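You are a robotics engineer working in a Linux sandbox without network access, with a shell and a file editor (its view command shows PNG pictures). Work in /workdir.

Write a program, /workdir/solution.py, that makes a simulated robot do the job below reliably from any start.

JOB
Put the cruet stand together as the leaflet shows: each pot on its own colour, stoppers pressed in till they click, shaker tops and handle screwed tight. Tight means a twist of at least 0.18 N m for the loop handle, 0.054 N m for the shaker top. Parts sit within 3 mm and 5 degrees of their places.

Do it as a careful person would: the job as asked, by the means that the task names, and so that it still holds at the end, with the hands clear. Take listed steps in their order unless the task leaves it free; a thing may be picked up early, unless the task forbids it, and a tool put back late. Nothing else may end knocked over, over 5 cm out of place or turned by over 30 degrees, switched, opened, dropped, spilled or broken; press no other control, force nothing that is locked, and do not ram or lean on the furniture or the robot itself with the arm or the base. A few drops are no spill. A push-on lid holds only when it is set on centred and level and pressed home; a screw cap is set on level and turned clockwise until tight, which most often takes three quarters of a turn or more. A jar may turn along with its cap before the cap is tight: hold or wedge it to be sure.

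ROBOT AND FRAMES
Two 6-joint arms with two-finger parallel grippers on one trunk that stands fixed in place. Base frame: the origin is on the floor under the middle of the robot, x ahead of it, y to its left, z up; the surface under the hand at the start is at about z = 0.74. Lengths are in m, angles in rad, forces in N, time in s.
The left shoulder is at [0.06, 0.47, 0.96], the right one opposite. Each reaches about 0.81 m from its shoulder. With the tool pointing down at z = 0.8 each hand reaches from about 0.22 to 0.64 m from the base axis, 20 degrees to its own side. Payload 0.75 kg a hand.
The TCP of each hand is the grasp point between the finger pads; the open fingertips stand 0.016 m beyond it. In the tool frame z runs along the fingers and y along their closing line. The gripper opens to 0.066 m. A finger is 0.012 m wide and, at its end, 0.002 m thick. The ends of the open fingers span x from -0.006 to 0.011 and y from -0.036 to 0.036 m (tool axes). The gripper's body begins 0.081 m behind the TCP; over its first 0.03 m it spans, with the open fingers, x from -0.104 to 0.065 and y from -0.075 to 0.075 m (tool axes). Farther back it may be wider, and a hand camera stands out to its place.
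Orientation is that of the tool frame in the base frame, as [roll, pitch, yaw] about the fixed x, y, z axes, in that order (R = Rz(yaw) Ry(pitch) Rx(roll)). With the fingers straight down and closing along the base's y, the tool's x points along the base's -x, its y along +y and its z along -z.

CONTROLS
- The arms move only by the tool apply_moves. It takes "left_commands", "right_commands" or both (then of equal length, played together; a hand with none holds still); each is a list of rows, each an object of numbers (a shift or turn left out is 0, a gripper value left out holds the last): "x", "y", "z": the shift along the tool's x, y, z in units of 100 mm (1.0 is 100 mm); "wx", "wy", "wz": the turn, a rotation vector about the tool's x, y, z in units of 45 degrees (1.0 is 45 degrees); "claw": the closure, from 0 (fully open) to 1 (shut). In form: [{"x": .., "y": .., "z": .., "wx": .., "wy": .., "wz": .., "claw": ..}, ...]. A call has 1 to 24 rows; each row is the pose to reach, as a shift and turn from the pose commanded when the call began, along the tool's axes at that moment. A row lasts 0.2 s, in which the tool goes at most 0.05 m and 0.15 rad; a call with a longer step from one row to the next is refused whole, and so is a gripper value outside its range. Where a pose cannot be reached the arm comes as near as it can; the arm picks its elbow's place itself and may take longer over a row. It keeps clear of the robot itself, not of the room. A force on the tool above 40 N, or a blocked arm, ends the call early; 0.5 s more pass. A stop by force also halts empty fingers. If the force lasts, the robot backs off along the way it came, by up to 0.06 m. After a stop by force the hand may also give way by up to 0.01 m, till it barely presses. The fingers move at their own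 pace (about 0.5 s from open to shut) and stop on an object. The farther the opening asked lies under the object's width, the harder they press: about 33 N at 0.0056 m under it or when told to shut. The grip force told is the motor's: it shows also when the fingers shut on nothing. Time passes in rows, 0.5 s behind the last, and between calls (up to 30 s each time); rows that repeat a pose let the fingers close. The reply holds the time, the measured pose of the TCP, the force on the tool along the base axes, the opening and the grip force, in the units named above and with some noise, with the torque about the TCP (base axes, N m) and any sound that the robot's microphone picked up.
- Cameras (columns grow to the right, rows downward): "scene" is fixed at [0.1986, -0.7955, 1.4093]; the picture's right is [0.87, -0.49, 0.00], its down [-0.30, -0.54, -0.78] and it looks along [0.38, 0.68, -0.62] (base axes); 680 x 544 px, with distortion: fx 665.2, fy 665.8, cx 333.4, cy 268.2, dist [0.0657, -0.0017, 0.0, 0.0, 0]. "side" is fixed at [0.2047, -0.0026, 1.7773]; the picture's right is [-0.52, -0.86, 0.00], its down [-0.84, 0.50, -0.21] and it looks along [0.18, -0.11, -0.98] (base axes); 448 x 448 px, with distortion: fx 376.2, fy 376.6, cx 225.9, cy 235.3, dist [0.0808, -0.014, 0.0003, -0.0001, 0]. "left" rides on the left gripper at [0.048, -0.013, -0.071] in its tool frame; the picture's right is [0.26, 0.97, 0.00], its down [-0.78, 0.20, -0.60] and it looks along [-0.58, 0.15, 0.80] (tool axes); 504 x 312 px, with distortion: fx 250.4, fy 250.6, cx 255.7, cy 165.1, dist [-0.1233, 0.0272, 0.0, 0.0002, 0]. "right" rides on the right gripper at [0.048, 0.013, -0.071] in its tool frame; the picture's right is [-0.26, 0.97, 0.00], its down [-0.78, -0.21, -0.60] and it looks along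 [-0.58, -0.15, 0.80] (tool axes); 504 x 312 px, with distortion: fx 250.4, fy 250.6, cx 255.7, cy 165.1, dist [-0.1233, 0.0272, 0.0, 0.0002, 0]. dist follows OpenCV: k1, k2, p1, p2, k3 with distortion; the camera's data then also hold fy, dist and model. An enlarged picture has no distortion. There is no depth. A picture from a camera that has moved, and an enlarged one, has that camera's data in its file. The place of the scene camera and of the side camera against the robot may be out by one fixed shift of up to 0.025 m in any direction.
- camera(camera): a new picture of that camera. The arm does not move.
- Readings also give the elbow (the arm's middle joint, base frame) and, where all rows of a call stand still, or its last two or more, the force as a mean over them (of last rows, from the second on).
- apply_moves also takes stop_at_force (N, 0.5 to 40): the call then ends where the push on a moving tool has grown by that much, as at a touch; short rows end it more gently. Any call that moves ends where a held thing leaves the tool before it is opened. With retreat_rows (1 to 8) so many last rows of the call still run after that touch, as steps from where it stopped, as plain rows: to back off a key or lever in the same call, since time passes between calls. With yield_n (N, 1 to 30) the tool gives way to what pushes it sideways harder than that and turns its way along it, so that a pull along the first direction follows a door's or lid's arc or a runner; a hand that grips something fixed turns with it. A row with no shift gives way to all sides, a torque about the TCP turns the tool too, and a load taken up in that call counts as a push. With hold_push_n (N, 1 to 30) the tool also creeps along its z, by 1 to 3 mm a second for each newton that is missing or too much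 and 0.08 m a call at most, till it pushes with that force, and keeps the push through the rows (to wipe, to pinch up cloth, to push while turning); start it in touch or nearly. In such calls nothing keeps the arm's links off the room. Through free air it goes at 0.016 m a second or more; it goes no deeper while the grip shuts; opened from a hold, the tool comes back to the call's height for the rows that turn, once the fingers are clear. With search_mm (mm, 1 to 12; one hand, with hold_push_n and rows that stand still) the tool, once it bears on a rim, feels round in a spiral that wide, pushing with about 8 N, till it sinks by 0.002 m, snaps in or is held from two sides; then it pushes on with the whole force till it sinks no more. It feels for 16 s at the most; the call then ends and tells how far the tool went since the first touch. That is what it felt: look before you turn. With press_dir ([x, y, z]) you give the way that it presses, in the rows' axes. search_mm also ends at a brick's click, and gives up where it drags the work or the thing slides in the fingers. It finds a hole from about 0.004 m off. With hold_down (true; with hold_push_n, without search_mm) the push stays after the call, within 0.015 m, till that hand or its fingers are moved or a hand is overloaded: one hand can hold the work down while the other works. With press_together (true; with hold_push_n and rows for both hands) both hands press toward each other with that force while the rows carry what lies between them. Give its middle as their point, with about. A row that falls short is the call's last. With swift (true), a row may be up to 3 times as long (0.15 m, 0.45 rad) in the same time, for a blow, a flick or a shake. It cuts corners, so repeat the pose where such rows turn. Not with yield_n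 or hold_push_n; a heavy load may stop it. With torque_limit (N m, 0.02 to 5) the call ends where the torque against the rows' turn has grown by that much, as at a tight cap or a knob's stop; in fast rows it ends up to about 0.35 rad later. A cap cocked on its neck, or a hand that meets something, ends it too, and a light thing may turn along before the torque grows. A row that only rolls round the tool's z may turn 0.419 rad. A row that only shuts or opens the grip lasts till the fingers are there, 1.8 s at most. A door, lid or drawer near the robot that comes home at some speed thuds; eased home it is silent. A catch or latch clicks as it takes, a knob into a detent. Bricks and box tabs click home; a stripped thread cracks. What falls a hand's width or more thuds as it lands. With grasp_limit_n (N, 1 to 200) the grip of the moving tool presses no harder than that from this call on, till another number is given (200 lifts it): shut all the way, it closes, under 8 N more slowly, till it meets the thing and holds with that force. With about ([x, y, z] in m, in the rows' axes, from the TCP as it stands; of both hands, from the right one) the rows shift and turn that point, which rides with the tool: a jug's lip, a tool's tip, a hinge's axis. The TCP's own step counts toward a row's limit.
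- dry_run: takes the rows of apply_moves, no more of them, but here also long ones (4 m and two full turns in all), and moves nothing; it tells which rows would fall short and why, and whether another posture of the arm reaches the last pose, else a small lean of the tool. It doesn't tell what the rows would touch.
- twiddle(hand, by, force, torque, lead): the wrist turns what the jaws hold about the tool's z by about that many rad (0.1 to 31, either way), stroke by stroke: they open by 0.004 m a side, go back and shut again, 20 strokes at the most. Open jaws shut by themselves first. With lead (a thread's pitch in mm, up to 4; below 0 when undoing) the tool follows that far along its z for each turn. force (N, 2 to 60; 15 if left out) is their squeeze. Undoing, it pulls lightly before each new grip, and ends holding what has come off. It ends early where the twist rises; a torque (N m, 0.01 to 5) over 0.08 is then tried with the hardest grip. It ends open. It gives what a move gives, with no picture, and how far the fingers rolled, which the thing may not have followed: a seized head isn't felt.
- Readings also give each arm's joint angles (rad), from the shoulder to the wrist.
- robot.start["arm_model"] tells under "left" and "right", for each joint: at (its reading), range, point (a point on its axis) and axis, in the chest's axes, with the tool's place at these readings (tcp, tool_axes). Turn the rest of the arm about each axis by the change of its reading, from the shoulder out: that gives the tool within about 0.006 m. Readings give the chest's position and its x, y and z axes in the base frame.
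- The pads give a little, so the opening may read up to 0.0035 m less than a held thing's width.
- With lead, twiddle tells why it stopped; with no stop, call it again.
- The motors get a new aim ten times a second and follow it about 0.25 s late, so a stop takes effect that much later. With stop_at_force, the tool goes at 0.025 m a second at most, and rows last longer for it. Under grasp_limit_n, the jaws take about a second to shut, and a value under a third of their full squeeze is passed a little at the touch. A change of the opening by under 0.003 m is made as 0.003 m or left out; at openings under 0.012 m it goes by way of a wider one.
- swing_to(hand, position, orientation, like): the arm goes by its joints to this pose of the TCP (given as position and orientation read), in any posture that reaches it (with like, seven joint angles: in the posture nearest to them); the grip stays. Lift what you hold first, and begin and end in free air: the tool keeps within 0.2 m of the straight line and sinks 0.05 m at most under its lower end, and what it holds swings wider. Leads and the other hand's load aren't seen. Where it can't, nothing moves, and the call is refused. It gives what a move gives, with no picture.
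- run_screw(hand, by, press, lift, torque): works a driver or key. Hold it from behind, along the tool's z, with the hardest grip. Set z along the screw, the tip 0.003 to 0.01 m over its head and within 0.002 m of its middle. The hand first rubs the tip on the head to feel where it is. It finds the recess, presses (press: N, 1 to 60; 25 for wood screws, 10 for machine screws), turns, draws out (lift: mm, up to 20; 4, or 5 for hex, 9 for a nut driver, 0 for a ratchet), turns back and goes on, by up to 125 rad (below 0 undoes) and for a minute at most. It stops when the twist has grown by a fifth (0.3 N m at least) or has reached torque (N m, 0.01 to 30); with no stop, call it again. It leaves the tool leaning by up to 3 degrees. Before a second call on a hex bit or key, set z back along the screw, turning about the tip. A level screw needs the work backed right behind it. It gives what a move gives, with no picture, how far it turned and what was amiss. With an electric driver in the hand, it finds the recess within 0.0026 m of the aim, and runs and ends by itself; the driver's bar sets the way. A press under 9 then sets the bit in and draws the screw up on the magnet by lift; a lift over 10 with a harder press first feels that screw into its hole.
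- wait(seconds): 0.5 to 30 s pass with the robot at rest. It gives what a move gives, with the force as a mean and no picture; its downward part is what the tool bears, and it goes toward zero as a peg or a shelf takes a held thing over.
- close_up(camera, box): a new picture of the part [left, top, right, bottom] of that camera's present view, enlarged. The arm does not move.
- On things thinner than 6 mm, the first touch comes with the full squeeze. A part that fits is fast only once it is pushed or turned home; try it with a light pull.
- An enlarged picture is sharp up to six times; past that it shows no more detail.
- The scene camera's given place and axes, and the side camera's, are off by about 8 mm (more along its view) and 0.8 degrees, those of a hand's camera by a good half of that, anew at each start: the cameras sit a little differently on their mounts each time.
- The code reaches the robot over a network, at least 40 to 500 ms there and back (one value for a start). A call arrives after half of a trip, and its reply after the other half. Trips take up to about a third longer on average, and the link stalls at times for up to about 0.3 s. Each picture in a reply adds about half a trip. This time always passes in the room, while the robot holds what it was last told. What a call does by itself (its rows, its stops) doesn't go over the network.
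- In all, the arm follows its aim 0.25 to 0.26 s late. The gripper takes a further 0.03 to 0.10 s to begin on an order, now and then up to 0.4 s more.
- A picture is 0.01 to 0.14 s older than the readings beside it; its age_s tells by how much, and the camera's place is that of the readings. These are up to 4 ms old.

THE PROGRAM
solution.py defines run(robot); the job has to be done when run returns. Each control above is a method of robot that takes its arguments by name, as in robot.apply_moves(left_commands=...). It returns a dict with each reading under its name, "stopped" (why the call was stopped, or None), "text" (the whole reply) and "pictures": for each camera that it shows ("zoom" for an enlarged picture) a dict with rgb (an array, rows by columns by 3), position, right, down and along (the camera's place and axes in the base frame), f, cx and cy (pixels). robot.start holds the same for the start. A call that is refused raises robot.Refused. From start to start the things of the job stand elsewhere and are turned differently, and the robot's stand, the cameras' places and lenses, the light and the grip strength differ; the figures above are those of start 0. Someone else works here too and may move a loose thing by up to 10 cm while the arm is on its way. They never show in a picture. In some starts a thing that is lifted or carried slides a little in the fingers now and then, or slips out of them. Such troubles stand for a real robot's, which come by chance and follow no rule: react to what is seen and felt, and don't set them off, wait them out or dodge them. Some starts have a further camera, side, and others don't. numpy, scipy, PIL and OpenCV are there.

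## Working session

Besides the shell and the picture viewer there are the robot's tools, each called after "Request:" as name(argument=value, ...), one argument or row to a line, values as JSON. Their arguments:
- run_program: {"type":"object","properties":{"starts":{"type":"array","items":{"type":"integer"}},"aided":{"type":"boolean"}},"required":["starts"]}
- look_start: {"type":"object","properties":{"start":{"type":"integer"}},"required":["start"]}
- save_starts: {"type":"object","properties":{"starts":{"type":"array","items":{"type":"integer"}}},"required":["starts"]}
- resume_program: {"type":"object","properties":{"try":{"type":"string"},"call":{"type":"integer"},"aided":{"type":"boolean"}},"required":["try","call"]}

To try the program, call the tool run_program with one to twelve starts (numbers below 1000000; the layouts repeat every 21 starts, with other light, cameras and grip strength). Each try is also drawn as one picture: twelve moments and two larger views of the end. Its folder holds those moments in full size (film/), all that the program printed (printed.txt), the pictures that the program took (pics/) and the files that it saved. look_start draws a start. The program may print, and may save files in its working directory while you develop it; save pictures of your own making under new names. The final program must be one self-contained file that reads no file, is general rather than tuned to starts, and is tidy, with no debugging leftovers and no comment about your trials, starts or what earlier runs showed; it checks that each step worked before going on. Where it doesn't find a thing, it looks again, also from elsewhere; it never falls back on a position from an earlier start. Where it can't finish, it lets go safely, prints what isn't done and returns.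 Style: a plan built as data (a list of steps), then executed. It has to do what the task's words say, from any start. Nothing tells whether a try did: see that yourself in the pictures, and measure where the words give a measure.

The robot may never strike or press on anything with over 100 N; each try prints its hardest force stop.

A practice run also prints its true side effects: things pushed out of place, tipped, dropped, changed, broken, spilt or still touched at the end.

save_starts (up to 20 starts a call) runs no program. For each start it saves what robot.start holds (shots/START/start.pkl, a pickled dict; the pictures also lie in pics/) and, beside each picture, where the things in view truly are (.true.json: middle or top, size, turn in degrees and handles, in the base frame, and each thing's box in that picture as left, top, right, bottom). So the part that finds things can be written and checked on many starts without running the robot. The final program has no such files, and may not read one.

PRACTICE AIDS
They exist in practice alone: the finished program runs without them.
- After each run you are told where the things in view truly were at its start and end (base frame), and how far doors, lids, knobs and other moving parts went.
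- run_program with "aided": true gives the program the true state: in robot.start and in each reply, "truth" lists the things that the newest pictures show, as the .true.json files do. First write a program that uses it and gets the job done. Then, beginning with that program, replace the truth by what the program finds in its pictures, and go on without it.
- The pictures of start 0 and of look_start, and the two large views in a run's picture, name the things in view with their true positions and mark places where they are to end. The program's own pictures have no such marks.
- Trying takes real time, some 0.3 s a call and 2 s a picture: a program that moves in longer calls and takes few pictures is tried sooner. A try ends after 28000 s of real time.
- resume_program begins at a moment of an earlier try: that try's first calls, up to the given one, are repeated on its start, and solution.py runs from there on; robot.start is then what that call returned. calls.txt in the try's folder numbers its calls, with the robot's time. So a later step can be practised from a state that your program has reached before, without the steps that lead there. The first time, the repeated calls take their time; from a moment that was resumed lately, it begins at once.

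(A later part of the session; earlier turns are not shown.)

```bash
cd /workdir && cat src/a_math.py src/b_arm.py
```

```text
import collections
import copy
import functools

import cv2
import numpy as np
from scipy import ndimage
from scipy.spatial import ConvexHull
from scipy.spatial.transform import Rotation

MM = 0.001
DEG = np.pi / 180
TABLE = 0.74
EX, EY, EZ = np.eye(3)
AZIMUTHS = np.arange(36) * 10 * DEG


LOG = []


def log(*a):
    for sink in LOG: sink(*a)


class Trouble(Exception):
    """A step did not work out; the text says what was seen or felt."""


class Lost(Trouble):
    def __init__(self, thing):
        super().__init__('the %s is not where it was expected' % thing.name)
        self.thing = thing


# ------------------------------------------------------------------ geometry

def unit(v):
    v = np.asarray(v, float)
    return v / (np.linalg.norm(v, axis=-1, keepdims=True) + 1e-12)


def wrap(angle):
    return (angle + np.pi) % (2 * np.pi) - np.pi


def pose(shift=(0, 0, 0), turn=(0, 0, 0)):
    """4 x 4 transform(s) from shift(s) and rotation vector(s)."""
    shift, turn = np.broadcast_arrays(np.asarray(shift, float), np.asarray(turn, float))
    T = np.zeros(shift.shape[:-1] + (4, 4))
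    T[..., :3, :3] = Rotation.from_rotvec(np.array(turn).reshape(-1, 3)).as_matrix().reshape(T[..., :3, :3].shape)
    T[..., :3, 3] = shift
    T[..., 3, 3] = 1
    return T


def spin(axis, angle):
    return pose(turn=np.asarray(angle, float)[..., None] * axis)


def nudge(six):
    return pose(six[..., :3], six[..., 3:])


def gap_between(A, B):
    """Shift and rotation vector that lead from A to B, in A's axes."""
    D = np.linalg.inv(A) @ B
    turn = Rotation.from_matrix(D[..., :3, :3].reshape(-1, 3, 3)).as_rotvec()
    return np.concatenate([D[..., :3, 3], turn.reshape(D.shape[:-2] + (3,))], -1)


def carry(T, points):
    return points @ np.swapaxes(T[..., :3, :3], -1, -2) + T[..., None, :3, 3]


def raised(T, height):
    return pose(np.asarray(height, float)[..., None] * EZ) @ T


def heading(v):
    return np.arctan2(v[..., 1], v[..., 0])


def lean(T):
    return np.arccos(np.clip(T[..., 2, 2], -1, 1))


def plumb(T, point, height):
    """T stood upright at this height, with a point of it kept over the same spot."""
    return pose((*carry(T, point[None])[0, :2], height), EZ * heading(T[:3, 0]))


def leeway(T, frame, shifts, turns):
    """Covariance of a nudge of T, from spreads along (mm) and about (degrees) the axes of frame."""
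    effect = gap_between(T, frame @ nudge(np.eye(6) * 1e-4) @ np.linalg.inv(frame) @ T) / 1e-4
    spread = np.r_[np.broadcast_to(shifts, 3) * MM, np.broadcast_to(turns, 3) * DEG]
    return effect.T * spread ** 2 @ effect


def tool_pose(point, azimuth, tilt=0.0, roll=0.0):
    """Fingers down, swung by tilt toward azimuth; with no roll the camera is on the trailing side."""
    return pose(point) @ spin(EZ, azimuth) @ spin(EY, np.pi - np.asarray(tilt)) @ spin(EZ, roll)


# ---------------------------------------------------------------- kinematics

SHOULDER = {'left': np.array([0.06, 0.47, 0.96]), 'right': np.array([0.06, -0.47, 0.96])}
JOINT_SIGN = {'left': np.array([-1, 1, 1, -1, 1, -1]), 'right': np.ones(6)}
UPPER_ARM, ELBOW_CRANK, FOREARM, HAND = 0.30585, 0.19595, 0.3, 0.1997
JOINT_LOW = np.array([-2.0, -1.6, 0.2, -2.8, -1.7, -2.82])
JOINT_HIGH = np.array([2.0, 1.22, 2.55, 2.8, 2.05, 2.82])


def forward(shoulder, q):
    """Tool pose, and each joint's axis and a point on it."""
    q = np.asarray(q, float)
    waist = pose(shoulder, q[..., :1] * EZ)
    upper = waist @ spin(EY, q[..., 1] + ELBOW_CRANK)
    elbow = upper @ pose(UPPER_ARM * EZ, (q[..., 2:3] - ELBOW_CRANK) * EY)
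    forearm = elbow @ pose(FOREARM * EZ, q[..., 3:4] * EZ)
    wrist = forearm @ spin(EY, q[..., 4])
    tool = wrist @ pose(HAND * EZ, q[..., 5:] * EZ)
    links = (waist, 2), (upper, 1), (elbow, 1), (forearm, 2), (wrist, 1), (tool, 2)
    return tool, np.stack([T[..., :3, k] for T, k in links], -2), np.stack([T[..., :3, 3] for T, _ in links], -2)


def refine(shoulder, q, T):
    """Rounded joint readings, sharpened by the tool pose T that was read with them."""
    tool, axes, points = forward(shoulder, q)
    J = np.hstack([np.cross(axes, tool[:3, 3] - points), axes])
    miss = (gap_between(tool, T).reshape(2, 3) @ tool[:3, :3].T).ravel()
    weighted = J * np.repeat([100, 3], 3)
    return q + np.linalg.solve(weighted @ J.T + 0.5 * np.eye(6), weighted @ miss)


def inverse(shoulder, T):
    """Joint angles with the elbow up and the wrist bent forward; the elbow reads 0 where T is too far."""
    w = T[..., :3, 3] - HAND * T[..., :3, 2] - shoulder
    cosine = ((w * w).sum(-1) - UPPER_ARM ** 2 - FOREARM ** 2) / (2 * UPPER_ARM * FOREARM)
    bend = np.arccos(np.clip(cosine, -1, 1))
    waist = heading(w)
    upper = (np.arctan2(np.hypot(w[..., 0], w[..., 1]), w[..., 2])
             - np.arctan2(FOREARM * np.sin(bend), UPPER_ARM + FOREARM * np.cos(bend)))
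    M = spin(EY, -upper - bend) @ spin(EZ, -waist) @ T
    return np.stack([waist, upper - ELBOW_CRANK, np.where(cosine < 1, bend + ELBOW_CRANK, 0),
                     np.arctan2(M[..., 1, 2], M[..., 0, 2]), np.arccos(np.clip(M[..., 2, 2], -1, 1)),
                     np.arctan2(M[..., 2, 1], -M[..., 2, 0])], -1)
from a_math import *


GIVE = np.array([0.3, 0.19, 0.28, 0.4, 0.4, 0]) * DEG


def camera_frame(picture):
    axes = np.stack([picture['right'], picture['down'], picture['along']], 1)
    return pose(picture['position'], Rotation.from_matrix(axes).as_rotvec())


class Arm:
    """One arm, driven in true joint angles, with its sag and joint play taken out of the commands."""

    def __init__(self, robot, side):
        self.robot, self.side = robot, side
        self.errors = np.zeros(15)
        self.slack, self.trim = np.zeros(6), np.zeros(6)
        self.read(robot.start)
        self.first_picture = robot.start['pictures'][side]
        self.told_mount = np.linalg.inv(forward(SHOULDER[side], self.reading)[0]) @ camera_frame(self.first_picture)
        self.sent, self.snaps, self.biases = self.reading, 0, []
        self.load = self.hold = self.grasp = self.source = None

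    def read(self, reply):
        side = self.side
        T = pose(reply[side + '_position'], Rotation.from_euler('xyz', reply[side + '_orientation']).as_rotvec())
        self.reading = refine(SHOULDER[side], np.delete(reply[side + '_joint angles'], 2) * JOINT_SIGN[side], T)
        self.gap = reply[side + '_finger_gap']
        self.twist = reply[side + '_torque'][2]
        self.force = np.array(reply[side + '_force'])

    @property
    def offset(self):
        return self.errors[:6]

    @property
    def shoulder(self):
        return SHOULDER[self.side] + self.errors[6:9]

    @property
    def bias(self):
        """As held things have shown it: how far the middle of the pads lies aside, and the camera ahead."""
        return np.clip(np.median(self.biases or [(0, 0)], 0), -3 * MM, 3 * MM)

    @property
    def mount(self):
        return self.told_mount @ nudge(self.errors[9:]) @ pose(self.bias[1] * EZ)

    @property
    def pads(self):
        return self.bias[0] * EY

    @property
    def q(self):
        return self.reading + self.offset

    @property
    def tool(self):
        return self.place(self.q)

    def place(self, q):
        return forward(self.shoulder, q)[0]

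    def solve(self, T):
        return inverse(self.shoulder, T)

    def aim(self, q, slack):
        """The command under which the joints come to rest at the reading q."""
        wrist, tip = np.linalg.norm(forward(np.zeros(3), q)[2][4:, :2], axis=1)
        droop = 2.16 * wrist + 0.8 * tip - 0.28
        sag = np.array([0, droop, 0.58, 0, 1.5 * (tip - wrist), 0])
        play = np.array([0.27, 0.18 + 0.48 * droop, 0.38, 0.1, 0.06, 0.22])
        return q + (play * slack - sag) * DEG

    def call(self, name, **arguments):
        reply = getattr(self.robot, name)(**arguments)
        self.read(reply)
        self.snaps += 'snap' in str(reply.get('heard'))
        log('    STOPPED', self.side, reply['stopped'], self.force) if reply['stopped'] else None
        log('    HEARD', reply.get('heard')) if reply.get('heard') else None
        if reply['stopped']:
            self.sent, self.slack, self.trim = self.reading, np.zeros(6), np.zeros(6)
        if self.load and self.gap < self.grasp.width - 5 * MM:
            thing, self.load = self.load, None
            thing.pose = self.tool @ self.hold
            raise Lost(thing)
        return reply

    def follow(self, path, step=0.04, claw=None, rest=0, pressed=False, strain=None, **options):
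        """Go through these joint angles; returns why the robot stopped early, if it did.

        A pressed arm is held back by something, so its command is not where its readings suggest."""
        q, slack, legs = self.sent if pressed else self.reading, self.slack, []
        last = first = self.aim(q, slack)
        for goal in np.reshape(path, (-1, 6)) - self.offset:
            way = goal - q if strain is None else strain
            slack = np.where(np.abs(way) > 0.04 * DEG, np.sign(way), slack)
            line = self.place(np.linspace(q, goal, 9))
            pace = np.linalg.norm(gap_between(line[:-1], line[1:]).reshape(-1, 2, 3), axis=2).max(0) * 8
            for between in np.linspace(q, goal, int(max(pace[0] / step, pace[1] / 0.135)) + 2)[1:]:
                command = self.aim(between, slack)
                hop = np.linalg.norm(gap_between(*self.place([last, command])).reshape(2, 3), axis=1)
                legs += [(c, slack) for c in np.linspace(last, command, int(max(hop / (0.049, 0.148))) + 2)[1:]]
                last = command
            q = goal
        legs, self.sent = legs + legs[-1:] * rest, q
        while legs:
            batch, legs = legs[:24], legs[24:]
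            moves = gap_between(self.place(first), self.place([c for c, _ in batch]))
            first, self.slack = batch[-1]
            stopped = self.rows(moves, claw, **options)
            if stopped:
                return stopped
        return None

    def rows(self, moves, claw=None, **options):
        scaled = np.reshape(moves, (-1, 6)) / np.repeat([0.1, np.pi / 4], 3)
        rows = [dict(zip(('x', 'y', 'z', 'wx', 'wy', 'wz'), map(float, row))) for row in scaled]
        if claw is not None:
            rows = [dict(row, claw=float(claw)) for row in rows]
        return self.call('apply_moves', **{self.side + '_commands': rows}, **options)['stopped']

    def line(self, goal, step=0.02, **options):
        """Straight to this pose of the tool."""
        start = self.place(self.sent + self.offset) if options.get('pressed') else self.tool
        way = gap_between(start, goal)
        count = int(max(np.linalg.norm(way[:3]) / step, np.linalg.norm(way[3:]) / 0.12)) + 1
        path = self.solve(start @ nudge(np.linspace(0, 1, count + 1)[1:, None] * way))
        return self.follow(np.unwrap(np.vstack([self.q, path]), axis=0)[1:], step * 1.2, **options)

    def settle(self, goal, point, within, tries=3):
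        """Bring a point that rides with the tool over where it would be with the tool at goal.

        The big joints have much play, so the last millimetres are made up without turning them back."""
        point = np.append(point, 1)
        for attempt in range(tries):
            now = self.tool
            miss, turn = ((goal - now) @ point)[:3], now[:3, :3] @ gap_between(now, goal)[3:]
            if np.linalg.norm(miss * (1, 1, 0.6)) > 3.5 * MM or np.linalg.norm(turn) > 1.6 * DEG:
                self.line(goal)
            elif np.linalg.norm(miss[:2]) > within:
                _, axes, points = forward(self.shoulder, self.q)
                weights = 1 / np.r_[np.array([0.3, 0.3, 2]) * MM, [0.8 * DEG] * 3]
                J = np.hstack([np.cross(axes, (now @ point)[:3] - points), axes]) * weights
                for _ in range(3):
                    change = np.linalg.solve(J @ J.T + np.eye(6) / (1.2 * DEG) ** 2, J @ (np.r_[miss, turn] * weights))
                    J[:3] *= (change * self.slack >= 0)[:3, None]
                self.follow(self.q + 0.75 * change)
            else:
                break
        return ((goal - self.tool) @ point)[:3]

    def lift(self, height, step=0.02, **options):
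        return self.line(raised(self.tool, height), step, **options)

    def roll(self, angle, pace, **options):
        """Turn the last joint alone; what the arm presses with stays on."""
        moves = np.linspace(0, angle, int(abs(angle) / pace) + 2)[1:, None] * np.eye(6)[5]
        stopped = self.rows(moves, **options)
        self.sent = np.append(self.sent[:5], self.reading[5])
        return stopped

    def idle_twist(self):
        """What the wrist's own friction reads as when it turns clockwise in free air."""
        twists = []
        for _ in range(5):
            self.roll(5 * DEG, 0.1)
            twists.append(self.twist)
        return np.median(twists[1:])

    def press(self, goal, newtons):
        """Bear straight down with about this force, keeping the tool over goal and turned like it."""
        now = self.tool
        level = self.q + wrap(self.solve(raised(goal, now[2, 3] - goal[2, 3])) - self.q)
        _, axes, points = forward(self.shoulder, self.q)
        strain = GIVE * (np.cross(axes, now[:3, 3] - points) @ (-newtons * EZ))
        self.trim += 0.6 * (level - self.q)
        return self.follow(level + strain + self.trim, 0.006, pressed=True, strain=strain)

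    def relax(self):
        """Stop pressing: bring the command back to where the arm is."""
        way = gap_between(*self.place([self.aim(self.sent, self.slack), self.aim(self.reading, 0)]))
        self.sent, self.slack, self.trim = self.reading, np.zeros(6), np.zeros(6)
        count = int(max(np.linalg.norm(way.reshape(2, 3), axis=1) / (0.045, 0.14))) + 1
        self.rows(np.linspace(0, 1, count + 1)[1:, None] * way)

    def jaws(self, gap, **options):
        self.rows(np.zeros(6), np.clip(1 - gap / 0.066, 0, 1), **options)
```

```bash
cd /workdir && cat src/c_shape.py src/e_plan.py
```

```text
from b_arm import *


# -------------------------------------------------------------------- shapes

def thinned(rows, count):
    """About count of the rows, evenly spread but with no regular stride."""
    return rows[np.arange(len(rows)) * 0.618034 % 1 * len(rows) < count]


class Shape:
    """Turned pieces, each a profile of (radius, height) in mm that runs from the foot outward and up.

    A piece is (profile, frame, creases): creases lists the corners that show as a line."""

    def __init__(self, *pieces, lines=(), solids=(), step=1.6):
        self.shiny, self.round, self.flat = False, len(pieces) == 1, len(pieces) > 2
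        rows, cones = [], []
        for profile, frame, creases in pieces:
            profile = np.array(profile, float)
            run = np.diff(profile, axis=0)
            normal = unit(run[:, ::-1] * (1, -1))
            closed = np.allclose(profile[0], profile[-1])
            for i, ((r, z), (dr, dz)) in enumerate(zip(profile, run)):
                cones.append(np.r_[frame[:3, 3], frame[:3, 2], np.array([r, z, dr, dz]) * MM])
                convex = run[i - 1, 0] * dz - run[i - 1, 1] * dr > 0
                if r > 0 and (i or closed) and (convex or i in creases):
                    a = np.linspace(0, 2 * np.pi, int(2 * np.pi * r / step) + 6, endpoint=False)
                    rows.append(self.edge(frame, a, (r, z), None, normal[i - 1], normal[i], 0, i in creases))
                if normal[i, 0] > 0.05:
                    count = int(round(np.hypot(dr, dz) / step))
                    for t in (np.arange(count) + 0.5) / max(count, 1):
                        rows.append(self.edge(frame, np.arange(48) * np.pi / 24, profile[i] + t * run[i],
                                              unit(run[i]), normal[i], normal[i], np.pi / 48, False))
        for a, b in np.array(lines, float).reshape(-1, 2, 3):
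            points = np.linspace(a, b, int(np.linalg.norm(b - a) / step) + 2)[1:-1] * MM
            rows.append(np.hstack([points, np.tile(np.r_[unit(b - a), EZ, EZ, 2], (len(points), 1))]))
        rows = np.vstack(rows)
        self.points, self.tangents, self.faces = rows[:, :3], rows[:, 3:6], rows[:, 6:12].reshape(-1, 2, 3)
        self.crease, self.ruled = rows[:, 12] > 0, rows[:, 12] > 1
        self.levels = (self.faces * self.points[:, None]).sum(2)
        self.cones = np.array(cones)
        self.middle = EZ * (self.points[:, 2].min() + self.points[:, 2].max()) / 2
        self.radius = np.linalg.norm(self.points - self.middle, axis=1).max()
        walls = self.cones[self.cones[:, 9] > 1.1 * MM]
        self.solids = np.vstack([walls, np.reshape(solids, (-1, 10))])
        self.skin = self.points[np.unique(np.round(self.points / (self.radius / 6)), axis=0, return_index=True)[1]]
        inward = np.where(self.ruled[:, None], self.middle - self.points, -self.faces.sum(1))
        self.core = thinned(self.points + min(4 * MM, self.radius / 5) * unit(inward), 24)

    @staticmethod
    def edge(frame, a, at, along, before, after, half, crease):
        def swept(v, angle):
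            return np.stack([v[0] * np.cos(angle), v[0] * np.sin(angle), v[1] + 0 * angle], 1) @ frame[:3, :3].T
        tangent = swept((1, 0), a + np.pi / 2) if along is None else swept(along, a)
        return np.hstack([swept(at, a) * MM + frame[:3, 3], tangent, swept(before, a - half),
                          swept(after, a + half), np.full((len(a), 1), crease)])

    def outline(self, eye, up):
        """Points and tangents of the edges that show from eye, in the shape's own frame."""
        facing = self.faces @ eye - self.levels
        front = facing > 0
        marked = (front[:, 0] != front[:, 1]) | (self.crease & front.any(1))
        if self.shiny:
            # Where polished metal mirrors the table it hardly shows; what shows is the part that mirrors the room.
            bright = front & (2 * facing * (self.faces @ up) > ((eye - self.points) @ up)[:, None])
            marked = (bright[:, 0] != bright[:, 1]) | self.ruled
        pick = thinned(np.flatnonzero(marked), 600)
        pick = pick[~self.hides(eye, self.points[pick] + 0.15 * MM * unit(self.faces[pick].sum(1)))]
        return self.points[pick], self.tangents[pick]

    def rests(self):
        """The poses in which the shape can stay put on the table, with its middle over the origin."""
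        if self.flat:
            return [np.eye(4)]
        section = (self.points - self.middle)[:, ::2]
        hull, poses = section[ConvexHull(section).vertices], []
        for a, b in zip(hull, np.roll(hull, 1, 0)):
            along = unit(b - a)
            down = unit(a - (a @ along) * along)
            if down[0] > -1e-3 and a @ along < -2 * MM and b @ along > 2 * MM:
                poses.append(pose((0, 0, a @ down), EY * np.arctan2(down[0], -down[1])) @ pose(-self.middle))
        return sorted(poses, key=lean)

    def polished(self):
        twin = copy.copy(self)
        twin.shiny = True
        return twin

    def hides(self, eye, points):
        length = np.linalg.norm(points - eye, axis=1)[:, None]
        ray = (points - eye) / length
        start, axis = eye - self.cones[:, :3], self.cones[:, 3:6]
        r0, z0, dr, dz = self.cones[:, 6:].T
        height, climb = (start * axis).sum(1), ray @ axis.T
        u0, u1 = r0 * dz + dr * (height - z0), dr * climb
        rr, rd, dd = (start ** 2).sum(1) - height ** 2, ray @ start.T - height * climb, 1 - climb ** 2
        a, b, c = dz ** 2 * dd - u1 ** 2, dz ** 2 * rd - u0 * u1, dz ** 2 * rr - u0 ** 2
        flat = np.abs(dz) < 1e-9
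        square = np.where(flat, 0, b * b - a * c)
        hit = np.zeros(len(points), bool)
        for sign in (1, -1):
            t = (sign * np.sqrt(np.abs(square)) - b) / np.where(np.abs(a) < 1e-20, 1e-20, a)
            r, z = np.sqrt(np.abs(rr + 2 * t * rd + t * t * dd)) - r0, height + t * climb - z0
            share = (r * dr + z * dz) / (dr * dr + dz * dz)
            hit |= ((square >= 0) & (t > 0) & (t < length - 0.5 * MM) & (np.abs(share - 0.5) <= 0.5)
                    & (np.abs(r * dz - z * dr) < 1e-8)).any(1)
        return hit


def piece(profile, creases=(), at=(0, 0, 0), turn=(0, 0, 0)):
    return profile, pose(np.array(at) * MM, turn), creases


def rod(start, end, radius):
    way = np.subtract(end, start)
    return np.r_[np.array(start) * MM, unit(way), radius * MM, 0, 0, np.linalg.norm(way) * MM]


def around(index, radius=56.0):
    return radius * np.cos(index * np.pi / 3), radius * np.sin(index * np.pi / 3), 0


def finger_skin():
    """Points round a finger, in the tool frame and counted from its pad."""
    sections = np.array([(-75, -27, 36, 9, 35), (-57, -27, 39, 8, 32), (-48, -25, 30, 8, 29), (-34, -20, 24.5, 6, 22),
                         (-8, -10.5, 15, 4, 11), (16, -4, 7.5, 1.5, 2.5)])
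    points = []
    for z in np.r_[-75:-8:9, -8:17:4]:
        back, front, inner, outer = (np.interp(z, sections[:, 0], column) for column in sections.T[1:])
        across = np.interp((0, 0.1, 0.3, 0.55, 0.8, 0.98, 1), (0, 1), (back, front))
        points += [(x, y, z) for x, y in zip(across, np.r_[inner, outer * np.array([0.7, 1, 1, 1, 0.75]), 1.5])]
    return np.array(points) * MM


FINGER_SKIN = finger_skin()
# The finger as the camera sees it: two convex pieces between three rings of corners.
FINGER_RINGS = np.array([[(-5, 0, 16), (-3, 2.5, 16), (8, 2.5, 16), (7, 0, 16)],
                         [(-12, 2, -14), (-8, 12, -14), (14, 17, -14), (16, 1, -14)],
                         [(-25, 6, -52), (-20, 29, -52), (24, 34, -52), (28, 8, -52)]]) * MM
FINGER_FACES = [ConvexHull(np.vstack(FINGER_RINGS[k:k + 2])).equations for k in range(2)]
WELLS = ('brown', 'green', 'white', 'yellow', 'black', 'red')
WELL_RADIUS = (22.2, 22.2, 19.2, 19.2, 19.2, 22.2)
LOOP_HEIGHT = 117
BOARD = np.array([(99.8, 25.8, 9.5), (-99.8, 25.8, 9.5), (-99.8, -25.8, 9.5), (99.8, -25.8, 9.5)])
TUBE = np.stack([21 + 4 * np.cos(np.arange(21) * np.pi / 10), 4 * np.sin(np.arange(21) * np.pi / 10)], 1).round(9)
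SHAPES = {
    'base': Shape(piece([(0, 0), (85.45, 0), (85.45, 11), (84.45, 12), (0, 12)]),
                  piece([(4, 12), (4, 73), (3, 74), (0, 74)]),
                  *[piece([(r + 1.4, 16), (r + 0.1, 14), (0, 14)], (1,), around(i)) for i, r in enumerate(WELL_RADIUS)],
                  step=2.5),
    'gallery': Shape(piece([(0, 0), (10.5, 0), (10.5, 19.2), (9.7, 20), (5.4, 20), (4.6, 19.2), (4.6, 2)], (5,)),
                     *[piece([(r + 0.3, 0), (r + 2.65, 0), (r + 2.65, 7.3), (r + 2.45, 7.5), (r + 0.9, 7.5),
                              (r + 0.3, 6.9), (r + 0.3, 0)], (), around(i)) for i, r in enumerate(WELL_RADIUS)],
                     lines=[carry(spin(EZ, i * np.pi / 3), np.array([(10, y, 7), (53 - r, y, 7)]))
                            for i, r in enumerate(WELL_RADIUS) for y in (-2.8, 2.8)],
                     solids=[rod((0, 0, 3.5), np.add(around(i, 36), (0, 0, 3.5)), 3.5) for i in range(6)], step=2.5),
    'collar': Shape(piece([(0, 0), (9.15, 0), (10, 0.85), (10, 29.15), (9.15, 30), (5.9, 30), (4.6, 28.7), (4.6, 2)],
                          (3, 6)), step=1.2),
    'cruet': Shape(piece([(0, 0), (20.3, 0), (21.1, 0.8), (21.1, 69), (10.95, 91.6), (10.95, 107.4), (10.35, 108),
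                          (8, 108), (7.1, 107.1), (7.1, 80)], (8,))),
    'shaker': Shape(piece([(0, 0), (16.9, 0), (18.1, 1.2), (18.1, 51.8), (17.2, 52.6), (14.3, 52.6), (14.3, 60),
                           (13.3, 61), (11.4, 61), (11.1, 60.7), (11.1, 30)], (9,))),
    'crock': Shape(piece([(0, 0), (17.1, 0), (18.1, 1), (18.1, 51.7), (17.8, 52), (15.5, 52), (14.75, 51.25),
                          (14.75, 4)], (6,))),
    'liner': Shape(piece([(0, 0), (12.85, 0), (14.1, 1.25), (14.1, 42), (18, 42), (18, 50.6), (17.6, 51), (12.15, 51),
                          (11, 49.85), (11, 4)], (8,))),
    'lid': Shape(piece([(0, 0), (10.2, 0), (10.2, 6.4), (18.1, 6.4), (18.1, 8.9), (5.3, 11), (7.1, 14.3), (7.1, 23.4),
                        (3.7, 27), (0, 27)]), step=1.2),
    'top': Shape(piece([(0, 0), (18.05, 0), (18.05, 10.15), (15.6, 16.4), (10.1, 20), (0, 20)], (3, 4)), step=1.2),
    'stopper': Shape(piece([(0, 0), (4.9, 0), (6.35, 1.45), (6.35, 11.1), (9.75, 11.1), (10.45, 11.8), (10.45, 14.1),
                            (9.75, 14.8), (7.1, 14.8), (10, 20.1), (10, 30.1), (6.2, 35), (0, 35)]), step=1),
    'handle': Shape(piece([(0, 0), (12, 0), (12.2, 0.2), (12.2, 4.8), (12, 5), (8.5, 5), (6.55, 96), (0, 96)]),
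                    piece(TUBE, (), (0, 0, LOOP_HEIGHT), EY * np.pi / 2),
                    solids=[rod((-4, 0, LOOP_HEIGHT), (4, 0, LOOP_HEIGHT), 22)]),
    'rest': Shape(*[piece([(10.9, 9.5), (10.9, 22), (7, 22), (7, 9.5)], (1, 2), (x, 0, 0)) for x in (-24, 26, 76)],
                  piece([(3.8, 9.5), (3.8, 29.5), (0, 29.5)], (), (-76.2, 0, 0)),
                  lines=np.stack([BOARD, np.roll(BOARD, 1, 0)], 1), step=2.5,
                  solids=[rod((-100, y, 5), (100, y, 5), 5.5) for y in np.linspace(-21.5, 21.5, 6)]),
}
from d_view import *


# ------------------------------------------------------------------ planning

class Thing:
    """A part of the kit or of its surroundings; pose is None while it is not known where it is."""

    def __init__(self, name, kind, colour):
        self.name, self.kind, self.colour, self.shape = name, kind, colour, SHAPES[kind]
        self.pose = None
        self.doubtful = self.stuck = self.fitted = self.fast = False
        self.host = self.guide = self.socket = self.entry = None

    @property
    def seat(self):
        """Where the thing belongs on its host."""
        return self.host.pose @ pose(self.socket)

    @property
    def mouth(self):
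        """Where the thing is when, on its way down, it first meets its guide."""
        return self.guide.pose @ pose((*self.socket[:2], self.entry + (self.seat - self.guide.pose)[2, 3]))

    @property
    def middle(self):
        return carry(self.pose, self.shape.middle[None])[0]

    @property
    def skin(self):
        return carry(self.pose, self.shape.skin)


def block(xs, ys, zs):
    return np.stack(np.meshgrid(xs, ys, zs), -1).reshape(-1, 3) * MM


BODY_SKIN = np.vstack([block((-19, 19), np.linspace(-75, 75, 9), (-76, -110)),
                       block((0,), np.linspace(-66, 66, 8), (-76,)),
                       block((38, 62), (-22, 0, 22), (-68, -100)),
                       block((-104, -83, -62, -41), (-24, 0, 24), (-81,)),
                       block((-104,), (-24, 24), (-105, -130)),
                       block((-40, 40), (-40, 40), (-135, -170, -210))])
TRUNK = rod((0, 0, 0), (0, 0, 1500), 150)


def hand_skin(gap):
    """Points on the gripper, and the distance that each is to keep."""
    finger = FINGER_SKIN + (0, gap / 2, 0)
    points = np.vstack([finger, finger * (1, -1, 1), BODY_SKIN])
    return points, np.interp(points[:, 2], (-0.1, -0.06, 0.01), (0.008, 0.002, 0))


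def solids_of(shape, T):
    return np.hstack([carry(T, shape.solids[:, :3]), shape.solids[:, 3:6] @ T[:3, :3].T, shape.solids[:, 6:]])


def room(points, keep, solids, horizon=0.04):
    """For each set of points (sets x points x 3), how far it stays from the solids, up to horizon."""
    flat = points.reshape(-1, 3)
    free = np.full(len(flat), horizon)
    for start, axis, (r0, z0, dr, dz) in zip(solids[:, :3], solids[:, 3:6], solids[:, 6:]):
        middle, extent = start + axis * (z0 + dz / 2), np.abs(axis) * dz / 2 + max(r0, r0 + dr) + horizon
        near = np.flatnonzero(np.abs(flat[:, 0] - middle[0]) < extent[0])
        near = near[(np.abs(flat[near, 1:] - middle[1:]) < extent[1:]).all(1)]
        if len(near):
            away = flat[near] - middle
            z = away @ axis
            side = np.sqrt(np.abs((away * away).sum(1) - z * z)) - r0 - dr * np.clip(z / dz + 0.5, 0, 1)
            end = np.abs(z) - dz / 2
            distance = np.where((side > 0) & (end > 0), np.hypot(side, end), np.maximum(side, end))
            free[near] = np.minimum(free[near], distance)
    return (free.reshape(points.shape[:-1]) - keep).min(-1)


def ease(q):
    """How far the joints are from their limits, from a stretched elbow and from a straight wrist."""
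    limits = np.minimum(q - JOINT_LOW, JOINT_HIGH - q).min(-1)
    return np.minimum(limits, np.minimum(q[..., 2] - 0.45, q[..., 4] - 0.2))


class Space:
    """What a hand keeps clear of: solids, a ground that rises where nothing is known, and poses that have failed."""

    def __init__(self, solids, ground, shunned):
        self.solids, self.ground, self.shunned = solids, ground, shunned

    def headroom(self, points, keep):
        return (points[..., 2] - self.ground(points) - keep).min(-1)


def burden(arm, tools, gap, space, rise=0.03):
    """Cost of standing at each of these tool poses; infinite where the arm cannot or the hand would touch."""
    q = arm.solve(tools)
    margin = np.minimum(ease(q), ease(arm.solve(raised(tools, rise))))
    cost = np.full(margin.shape, np.inf)
    able = margin > 0
    skin, keep = hand_skin(gap)
    able[able] = space.headroom(carry(tools[able], skin), 2 * keep) > 0.8 * MM
    clearance = room(carry(tools[able], skin), keep, space.solids, 0.025)
    cost[able] = np.where(clearance > 0, 3 * np.exp(-margin[able] / 0.15) + 3 * np.exp(-np.abs(clearance) / 0.003)
                          + 0.05 * q[able][..., 3] ** 2 + 0.02 * q[able][..., 5] ** 2, np.inf)
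    for failed in space.shunned if able.any() else ():
        cost[able] += 5 * np.exp(-((gap_between(failed, tools[able]) / np.repeat([0.03, 0.6], 3)) ** 2).sum(-1))
    return cost


def route(arm, goal, space, load=np.zeros((0, 3))):
    """Joint angles that lead from where the arm is to goal, up, over and down again."""
    skin, keep = hand_skin(arm.gap)
    skin, keep = np.vstack([skin, load]), np.r_[keep, np.zeros(len(load))]

    def clearance(points):
        return np.minimum(room(points, keep, space.solids), space.headroom(points, keep))

    def ladder(q):
        rungs = [q]
        for above in arm.solve(raised(arm.place(q), np.arange(1, 6) * 0.028)):
            if ease(above) < -0.05 or np.abs(above - rungs[-1]).max() > 0.5:
                break
            rungs.append(above)
        return rungs + [rungs[-1] - (0, 0.1 * k, 0, 0, 0, 0) for k in range(1, 8)]

    up, down = ladder(arm.q), ladder(goal)
    for i, j in sorted(np.ndindex(len(up), len(down)), key=lambda pair: sum(pair) + 0.2 * abs(pair[0] - pair[1])):
        ends = carry(arm.place([up[i], down[j]]), skin)
        length = max(np.linalg.norm(ends[1] - ends[0], axis=1).max(), 0.15 * np.abs(up[i] - down[j]).max())
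        if ends[..., 2].min() < TABLE + min(0.115, 0.6 * length) or clearance(ends).min() <= 0:
            continue
        share = np.linspace(0, 1, int(length / 0.012) + 3)
        wanted = np.minimum(0.022, (clearance(ends) + 0.5 * length * np.stack([share, 1 - share], 1)).min(1) - 2 * MM)
        if (clearance(carry(arm.place(up[i] + share[:, None] * (down[j] - up[i])), skin)) > wanted).all():
            return np.array(up[1:i + 1] + down[j::-1])
    raise Trouble('there is no free way for the %s arm' % arm.side)
```

```bash
cd /workdir && cat src/d_view.py
```

```text
from c_shape import *


# -------------------------------------------------------------------- vision

class View:
    """A hand camera's picture, with the joint readings and finger gap it was taken at."""

    def __init__(self, picture, arm, reading=None):
        self.arm, self.gap = arm, arm.gap + 1.5 * MM * bool(arm.load)
        self.rgb = picture['rgb']
        self.number = getattr(arm.robot, 'n', 0)  # dev
        self.size = np.array(self.rgb.shape[1::-1])
        self.focal = np.array([picture['f'], picture.get('fy', picture['f'])])
        self.centre = np.array([picture['cx'], picture['cy']])
        self.bend = np.array(picture.get('dist', (0, 0))[:2])
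        told = camera_frame(picture) @ np.linalg.inv(arm.told_mount)
        self.reading = refine(SHOULDER[arm.side], arm.reading, told) if reading is None else reading
        self.refresh()

    def refresh(self):
        self.tool = self.arm.place(self.reading + self.arm.offset)
        self.frame = self.tool @ self.arm.mount
        self.eye = self.frame[:3, 3]
        self.veil = self.finger_depths()
        return self

    def finger_depths(self):
        """For each 4 x 4 block of pixels, how far off the finger is that shows there; infinite where none does."""
        flat = straight = (np.dstack(np.meshgrid(*(np.arange(2, n + 3, 4) for n in self.size))) - self.centre) / self.focal
        for _ in range(4):
            r2 = (straight ** 2).sum(-1, keepdims=True)
            straight = flat / (1 + self.bend[0] * r2 + self.bend[1] * r2 ** 2)
        mount, depths = self.arm.mount, np.full(flat.shape[:2], np.inf)
        rays = unit(np.dstack([straight, np.ones(depths.shape)])).reshape(-1, 3) @ mount[:3, :3].T
        for mirror in ((1, 1, 1), (1, -1, 1)):
            for faces in FINGER_FACES:
                ahead = 0.3 * MM - faces @ np.append((mount[:3, 3] - self.arm.pads) * mirror - self.gap / 2 * EY, 1)
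                pace = (faces[:, :3] * mirror / ahead[:, None]).astype(np.float32) @ rays.T.astype(np.float32)
                enter, leave = pace[ahead < 0].min(0, initial=9e9), pace[ahead > 0].max(0, initial=0)
                depths = np.minimum(depths, np.where(enter > leave, 1 / np.maximum(enter, 1e-9), np.inf).reshape(depths.shape))
        return ndimage.minimum_filter(depths, 3)

    def project(self, points):
        q = (points - self.eye) @ self.frame[:3, :3]
        flat = q[..., :2] / np.maximum(q[..., 2:], 0.2 * np.abs(q[..., :2]).sum(-1, keepdims=True) + 1e-6)
        r2 = np.minimum((flat ** 2).sum(-1, keepdims=True), 2)
        return flat * (1 + self.bend[0] * r2 + self.bend[1] * r2 ** 2) * self.focal + self.centre

    def pixel(self, point):
        """The length that a pixel spans at this point."""
        return max((point - self.eye) @ self.frame[:3, 2], 0.02) / self.focal[0]

    def clear(self, uv, border=3, depth=np.inf):
        """Which pixels lie in the picture, with no finger nearer than depth."""
        cell = np.clip(uv, 0, self.size - 1).astype(int) // 4
        inside = ((uv >= border) & (uv < self.size - 1 - border)).all(-1)
        return inside & (self.veil[cell[..., 1], cell[..., 0]] >= depth)

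    def shows(self, points):
        return self.clear(self.project(points), depth=np.linalg.norm(points - self.eye, axis=-1))

    @functools.lru_cache(40)
    def tones(self, shiny):
        """The picture with colour stressed over brightness; for polished metal, hardly anything but colour."""
        if shiny:
            mix = np.array([(-260, 350, -90), (-50, -50, 100), (3, 3, 3)], np.float32)
            return cv2.transform(np.log(cv2.GaussianBlur(self.rgb.astype(np.float32), (0, 0), 0.6) + 20), mix)
        return cv2.transform(self.rgb.astype(np.float32), 2 * np.eye(3) - 1.4 / 3)

    def tints(self):
        """A blurred picture of red over green, blue over green, and brightness, as logarithms."""
        soft = np.log(cv2.GaussianBlur(self.rgb.astype(np.float32), (0, 0), self.focal[0] / 160) + 12)
        red, green, blue = cv2.split(soft)
        return np.dstack([red - green, blue - green, green - np.median(green[::4, ::4][np.isinf(self.veil[:len(green[::4]), :len(green[0, ::4])])])])

    def merit(self, points):
        """How well the points are seen: best from near by and from above, and not at all behind a finger."""
        rays = points - self.eye
        return self.clear(self.project(points), 5) * (rays[..., 2] / (rays ** 2).sum(-1)) ** 2 * self.focal[0] / 5e3

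    def unhidden(self, points, others):
        free = np.ones(len(points), bool)
        for shape, T in others:
            rays, middle = unit(points - self.eye), carry(T, shape.middle[None])[0] - self.eye
            near = np.flatnonzero(free & (middle @ middle - (rays @ middle) ** 2 < shape.radius ** 2))
            if len(near):
                back = np.linalg.inv(T)
                free[near] = ~shape.hides(carry(back, self.eye[None])[0], carry(back, points[near]))
        return free

    def outline(self, shape, T, others=()):
        points, tangents = shape.outline((self.eye - T[:3, 3]) @ T[:3, :3], T[2, :3])
        free = self.unhidden(carry(T, points), others)
        return points[free], tangents[free]

    def trace(self, T, points, tangents):
        """Pixels and edge normals of an outline."""
        uv = self.project(carry(T, points))
        return uv, unit(self.project(carry(T, points + 0.1 * MM * tangents)) - uv)[:, ::-1] * (1, -1)

    def motion(self, T, points):
        """How the points' pixels move with the six freedoms of T."""
        moved = carry(T @ nudge(np.eye(6) * 1e-5), points)
        return np.moveaxis(self.project(moved) - self.project(carry(T, points)), 0, -1) / 1e-5


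def sample(image, uv):
    return cv2.remap(image, uv.astype(np.float32), None, cv2.INTER_LINEAR, borderMode=cv2.BORDER_REPLICATE)


def edge_field(image):
    """Each pixel's edge direction as a doubled angle, of length near 1 on a clear edge."""
    smooth = cv2.GaussianBlur(image.astype(np.float32), (0, 0), 0.8)
    gx, gy = cv2.Sobel(smooth, -1, 1, 0, scale=1 / 8), cv2.Sobel(smooth, -1, 0, 1, scale=1 / 8)
    xx, yy, xy = (cv2.transform(a * b, np.ones((1, 3))) for a, b in ((gx, gx), (gy, gy), (gx, gy)))
    return np.dstack([xx - yy, 2 * xy]) / (xx + yy + 40)[..., None]


def slide(view, shape, poses, doubt, reach, others=()):
    """Shift each pose's outline over the picture by up to reach; returns (score, pose), best first."""
    nearest, traces = np.linalg.norm(carry(poses[0], shape.skin) - view.eye, axis=1).min(), []
    for T in poses:
        points, tangents = view.outline(shape, T, others)
        use = view.shows(carry(T, points)) if nearest < 0.11 else np.ones(len(points), bool)
        if use.sum() >= 12:
            traces.append((T, points[use].mean(0), len(points), *view.trace(T, points[use], tangents[use])))
    if not traces:
        return []
    pixel = view.pixel(carry(traces[0][0], traces[0][1][None])[0])
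    scale = min(1, pixel / max(0.5 * MM, min(shape.radius, nearest / 2) / 60))
    shift, every = int(reach / pixel * scale) + 1, np.vstack([trace[3] for trace in traces])
    low, high = np.clip([every.min(0), every.max(0)], -0.3 * view.size, 1.3 * view.size)
    size = ((high - low) * scale).astype(int) + 2
    grid = np.dstack(np.meshgrid(*(np.arange(-shift, n + shift) / scale for n in size))) + low
    patch = sample(cv2.GaussianBlur(view.tones(shape.shiny), (0, 0), 0.45 / scale), grid)
    clear = view.clear(grid, depth=nearest).astype(np.float32)
    field = cv2.GaussianBlur(edge_field(patch) * clear[..., None], (0, 0), 0.8)
    found = []
    for T, anchor, whole, uv, normal in traces:
        col, row = np.clip(np.round((uv - low) * scale).astype(int), 0, size - 1).T
        stencil, angle = np.zeros((*size[::-1], 3), np.float32), 2 * heading(normal)
        np.add.at(stencil, (row, col), np.stack([np.cos(angle), np.sin(angle), 1 + 0 * angle], 1))
        shown = cv2.matchTemplate(clear, stencil[..., 2].copy(), cv2.TM_CCORR)
        score = cv2.matchTemplate(field, stencil[..., :2].copy(), cv2.TM_CCORR) / (0.7 * shown + 0.3 * whole)
        _, best, _, where = cv2.minMaxLoc(score)
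        point, lever = carry(T, anchor[None]), T[:3, :3] @ np.hstack([np.eye(3), np.cross(np.eye(3), anchor).T])
        J = (view.project(point + 1e-5 * np.eye(3)) - view.project(point)).T / 1e-5
        play = lever @ doubt @ lever.T
        lift = play @ J.T @ np.linalg.inv(J @ play @ J.T + 1e-3 * np.eye(2))
        want = view.project(point)[0] + (np.array(where) - shift) / scale
        for _ in range(3):
            T = pose(lift @ (want - view.project(carry(T, anchor[None]))[0])) @ T
        found.append((best, T))
    return sorted(found, key=lambda entry: -entry[0])


def nearest_edges(image, uv, normal, reach, blur):
    """Distance along each normal to the most likely edge, and how clear that edge is (0 to 1)."""
    pace = blur / 2
    t = np.arange(-int(reach / pace) - 6, int(reach / pace) + 7) * pace
    tangent = normal[:, ::-1] * (1, -1)
    across = uv[:, None] + normal[:, None] * t[:, None]
    left, middle, right = (sample(image, across + tangent[:, None] * k * blur) for k in (-1.5, 0, 1.5))
    slope = ndimage.gaussian_filter1d((left + middle + right) / 3, 1.6, axis=1, order=1) * 2
    askew = np.linalg.norm(ndimage.gaussian_filter1d(right - left, 1.6, axis=1), axis=2) / 3
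    strength = np.linalg.norm(slope, axis=2)
    inner = strength[:, 1:-1]
    peak = (inner > strength[:, :-2]) & (inner >= strength[:, 2:]) & (np.abs(t[1:-1]) <= reach)
    clarity = inner ** 2 / (inner ** 2 + 2 * askew[:, 1:-1] ** 2 + 12)
    merit = peak * clarity * inner ** 0.4 * np.exp(-(t[1:-1] / reach) ** 2)
    rows, best = np.arange(len(uv)), merit.argmax(1)
    a, b, c = (strength[rows, best + k] for k in range(3))
    offset = t[best + 1] + pace * np.clip(0.5 * (a - c) / np.minimum(a - 2 * b + c, -1e-6), -0.5, 0.5)
    return offset, (peak * clarity)[rows, best]


class Fit:
    """A shape's pose drawn onto the edges of a picture, held near a prior with the given covariance."""

    def __init__(self, view, shape, T, doubt, others=(), prior=None, reach=2.5 * MM):
        prior, image, firmness = T if prior is None else prior, view.tones(shape.shiny), np.linalg.inv(doubt)
        pixel = view.pixel(carry(T, shape.middle[None])[0])
        blur, finest = max(1, 0.22 * MM / pixel), max(2.2, 0.55 * MM / pixel)
        self.view, self.pose, self.support, self.share = view, T, 0, 0
        self.weight, self.pull = np.zeros((6, 6)), np.zeros(6)
        for turn, span in enumerate(np.geomspace(max(reach / pixel, finest), finest, 6)):
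            if turn % 3 == 0:
                points, tangents = view.outline(shape, T)
                free = view.unhidden(carry(T, points), others)
            uv, normal = view.trace(T, points, tangents)
            use = free & view.shows(carry(T, points))
            if use.sum() < 12:
                return
            offset, clarity = nearest_edges(image, uv[use], normal[use], span, blur)
            J = np.einsum('nij,ni->nj', view.motion(T, points[use]), normal[use])
            noise = (span / 3) ** 2 * max(1, use.sum() / 40)
            change, drift = np.zeros(6), gap_between(prior, T)
            for _ in range(4):
                weight = clarity / (1 + ((offset - J @ change) / (0.45 * span)) ** 2) ** 2 / noise
                normal_matrix, pull = J.T * weight @ J, J.T * weight @ offset
                change = np.linalg.solve(normal_matrix + firmness, pull - firmness @ drift)
            T = T @ nudge(change)
        self.pose, self.weight, self.pull = T, normal_matrix, pull - normal_matrix @ change
        self.share = use.mean()
        self.support = np.mean(clarity * np.exp(-((offset - J @ change) / (0.7 * finest)) ** 2))
        self.detail = points[use], uv[use], normal[use], offset - J @ change, weight * noise, J


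def triangulate(views, shape, T, doubt, others, reaches=(4 * MM, 2 * MM)):
    """The pose that suits several pictures at once, and how well their edges support it."""
    prior = T
    for reach in reaches:
        firmness = np.linalg.inv(doubt)
        pull = firmness @ gap_between(T, prior)
        for fit in [Fit(view, shape, T, doubt, others, prior, reach) for view in views]:
            soften = np.linalg.inv(np.eye(6) + fit.weight * np.repeat([0.6 * MM, 0.4 * DEG], 3) ** 2)
            firmness = firmness + soften @ fit.weight
            pull = pull + soften @ (fit.weight @ gap_between(T, fit.pose) + fit.pull)
        T = T @ nudge(np.linalg.solve(firmness, pull))
    checks = [Fit(view, shape, T, np.diag(np.repeat([0.5 * MM, 0.3 * DEG], 3) ** 2), others, None, MM) for view in views]
    shown = sum(fit.share for fit in checks)
    return T, sum(fit.support * fit.share for fit in checks) / (shown + 0.2)


TINTS = {'green': (-0.32, -0.36, -0.25), 'brown': (0.31, -0.22, -0.6), 'red': (0.8, -0.1, -0.75),
         'yellow': (0.2, -0.78, -0.15), 'blue': (-0.13, 0.44, -0.9), 'white': (0.02, -0.05, 0.1),
         'black': (0.01, -0.05, -0.9), 'metal': (0.01, -0.06, 0), 'wood': (0.28, -0.42, -0.1)}


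def tinted(views, points, colour):
    """How well the pictures agree (0 to 1) that these points lie in something of this colour."""
    usual = np.array(TINTS[colour])
    firmness = np.linalg.inv(np.diag([0.07, 0.08, 0.3]) ** 2 + np.outer(usual, usual) * 0.3 ** 2)
    total, weight = 0, 0.02
    for view in views:
        off = sample(view.tints, view.project(points).reshape(1, -1, 2)).reshape(points.shape) - usual
        merit = view.merit(points)
        total, weight = total + merit * np.exp(-(off @ firmness * off).sum(-1) / 8), weight + merit
    return total / weight


class Atlas:
    """Pictures laid together onto level planes, where the edges that truly lie at that height add up."""

    def __init__(self, views, cell=2 * MM):
        self.views, self.cell, self.layers = views, cell, {}
        coarse = [np.arange(low, high, 8 * cell) for low, high in ((0.17, 0.84), (-0.66, 0.72))]
        self.grid = np.stack(np.meshgrid(*coarse, TABLE, indexing='ij'), -1)[:, :, 0]
        self.corner = self.grid[0, 0] - (3.5 * cell, 3.5 * cell, 0)

    def layer(self, height):
        if height not in self.layers:
            total = np.zeros((8 * self.grid.shape[0], 8 * self.grid.shape[1], 3), np.float32)
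            for view in self.views:
                points = self.grid + height * EZ
                merit = view.merit(points).astype(np.float32)
                if merit.max() > 0.03:
                    part = ndimage.find_objects(ndimage.binary_dilation(merit > 0.03).astype(int))[0]
                    uv, merit = (cv2.resize(a[part], None, fx=8, fy=8) for a in (view.project(points), merit))
                    blur = 0.4 * self.cell / view.pixel(points[part].mean((0, 1)))
                    field = edge_field(sample(cv2.GaussianBlur(view.tones(False), (0, 0), blur), uv))
                    weight = (merit * view.clear(uv, 4))[..., None]
                    total[tuple(slice(8 * s.start, 8 * s.stop) for s in part)] += np.dstack([field * weight, weight])
            self.layers[height] = cv2.GaussianBlur(total[..., :2] / (total[..., 2:] + 0.15), (0, 0), 0.7)
        return self.layers[height]

    def peaks(self, shape, poses, count):
        """Shift each pose over the table; returns the best scores and poses, one for each place."""
        size, best, which = int(shape.radius / self.cell) + 2, -1, 0
        for index, T in enumerate(poses):
            points, tangents = shape.outline((10 * EZ - T[:3, 3]) @ T[:3, :3], T[2, :3])
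            points, angle = carry(T, points), -2 * heading(tangents @ T[:3, :3].T)
            cells, score = np.round(points[:, :2] / self.cell).astype(int) + size, 0
            steps = np.round(4 * np.log(points[:, 2].clip(6 * MM) + 0.012))
            for step in np.unique(steps):
                own, stencil = steps == step, np.zeros((2 * size + 1, 2 * size + 1, 2), np.float32)
                np.add.at(stencil, tuple(cells[own].T), np.stack([np.cos(angle[own]), np.sin(angle[own])], 1))
                if own.mean() > 0.08:
                    field = self.layer(round(points[own, 2].mean() / 0.004) * 0.004)
                    field = cv2.copyMakeBorder(field, *[size] * 4, cv2.BORDER_CONSTANT)
                    score = score + cv2.matchTemplate(field, stencil, cv2.TM_CCORR) / len(points)
            best, which = np.maximum(best, score), np.where(score > best, index, which)
        cells = np.argwhere(best == cv2.dilate(best, np.ones((9, 9))))
        cells = cells[np.argsort(-best[tuple(cells.T)])[:count]]
        shifts = self.corner + np.pad(cells * self.cell, ((0, 0), (0, 1)))
        return best[tuple(cells.T)], pose(shifts) @ np.array(poses)[which[tuple(cells.T)]]


# --------------------------------------------------------------- calibration

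class Spot:
    """Where a thing lies, for as long as it is not moved."""

    def __init__(self, T, spread):
        self.pose, self.prior, self.spread = T, T, np.array(spread, float)
        self.doubt = np.diag(self.spread ** 2)


class Rig:
    """Joint offsets, camera mounts and all spots, solved together from every fit so far."""

    def __init__(self, arms):
        self.arms, self.sights = arms, []
        # Errors that turn the hand leave the TCP nearly in place, so some of them go together.
        ties = np.eye(15)
        ties[0, 3], ties[6, [1, 2, 4]], ties[7, 3], ties[8, [1, 2]] = 0.315, (-0.18, -0.35, -0.2), 0.04, -0.26
        spread = np.r_[np.array([0.15, 0.3, 0.4, 3.5, 2.5, 3.5]) * DEG, np.array([1.3, 1.7, 1.4, 4, 4, 7]) * MM,
                       [0.35 * DEG] * 3]
        self.prior = np.kron(np.eye(2), ties.T / spread ** 2 @ ties)
        self.doubt = np.linalg.inv(self.prior)

    def add(self, spot, fit):
        view = fit.view
        floor = np.repeat([0.15 * MM + 0.0006 * np.linalg.norm(fit.pose[:3, 3] - view.eye), 0.15 * DEG], 3)
        soften = np.linalg.inv(np.eye(6) + fit.weight * floor ** 2)
        weight = soften @ fit.weight
        shift = np.linalg.solve(fit.weight + np.diag(np.repeat([0.02, 0.3], 3) ** -2.), fit.pull)
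        self.sights.append((spot, view.arm.side, view.reading, np.linalg.inv(view.frame) @ fit.pose, weight, shift))

    def solve(self, rounds=2):
        spots = list({id(sight[0]): sight[0] for sight in self.sights}.values())
        index = np.array([spots.index(sight[0]) for sight in self.sights])
        sides, readings, seen, weights, shifts = (np.array([sight[k] for sight in self.sights]) for k in range(1, 6))
        poses, priors = np.array([s.pose for s in spots]), np.array([s.prior for s in spots])
        firmness = np.array([s.spread for s in spots]) ** -2.
        for _ in range(rounds):
            J, miss = np.zeros((len(index), 6, 30)), np.zeros((len(index), 6))
            for k, arm in enumerate(self.arms):
                own = np.flatnonzero(sides == arm.side)
                if len(own):
                    tool, axes, points = forward(arm.shoulder, readings[own] + arm.offset)
                    camera, T = tool @ arm.mount, poses[index[own]]
                    lens = np.swapaxes(camera[:, :3, :3], 1, 2)
                    turn = np.concatenate([axes, 0 * lens, 0 * lens, lens], 1)
                    pivot = np.concatenate([points, np.repeat(camera[:, None, :3, 3], 9, 1)], 1)
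                    move = np.cross(turn, T[:, None, :3, 3] - pivot)
                    move[:, 6:9], move[:, 9:12] = np.eye(3), lens
                    twist = np.concatenate([move @ T[:, :3, :3], turn @ T[:, :3, :3]], 2)
                    J[own, :, 15 * k:15 * k + 15] = -np.swapaxes(twist, 1, 2)
                    miss[own] = gap_between(camera @ seen[own], T) - shifts[own]
            errors, drift = np.concatenate([arm.errors for arm in self.arms]), gap_between(priors, poses)
            trust = np.ones(len(index))
            for _ in range(5):
                W = weights * trust[:, None, None]
                WJ, Wm = W @ J, np.einsum('nij,nj->ni', W, miss)
                own, link, pull = firmness[:, :, None] * np.eye(6), np.zeros((len(spots), 6, 30)), firmness * drift
                for total, terms in ((own, W), (link, WJ), (pull, Wm)):
                    np.add.at(total, index, terms)
                own = np.linalg.inv(own)
                through = (own @ link).reshape(-1, 30)
                self.doubt = np.linalg.inv(J.reshape(-1, 30).T @ WJ.reshape(-1, 30) + self.prior
                                           - link.reshape(-1, 30).T @ through)
                change = -self.doubt @ (J.reshape(-1, 30).T @ Wm.ravel() + self.prior @ errors
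                                        - through.T @ pull.ravel())
                moves = -np.einsum('nij,nj->ni', own, pull + link @ change)
                left = miss + J @ change + moves[index]
                self.misfit = np.einsum('ni,nij,nj->n', left, weights, left)
                trust = 1 / (1 + self.misfit / 10)
            poses = poses @ nudge(moves)
            for arm, part in zip(self.arms, change.reshape(2, -1)):
                arm.errors += part
        for spot, T, doubt in zip(spots, poses, own):
            spot.pose, spot.doubt = T, doubt
```

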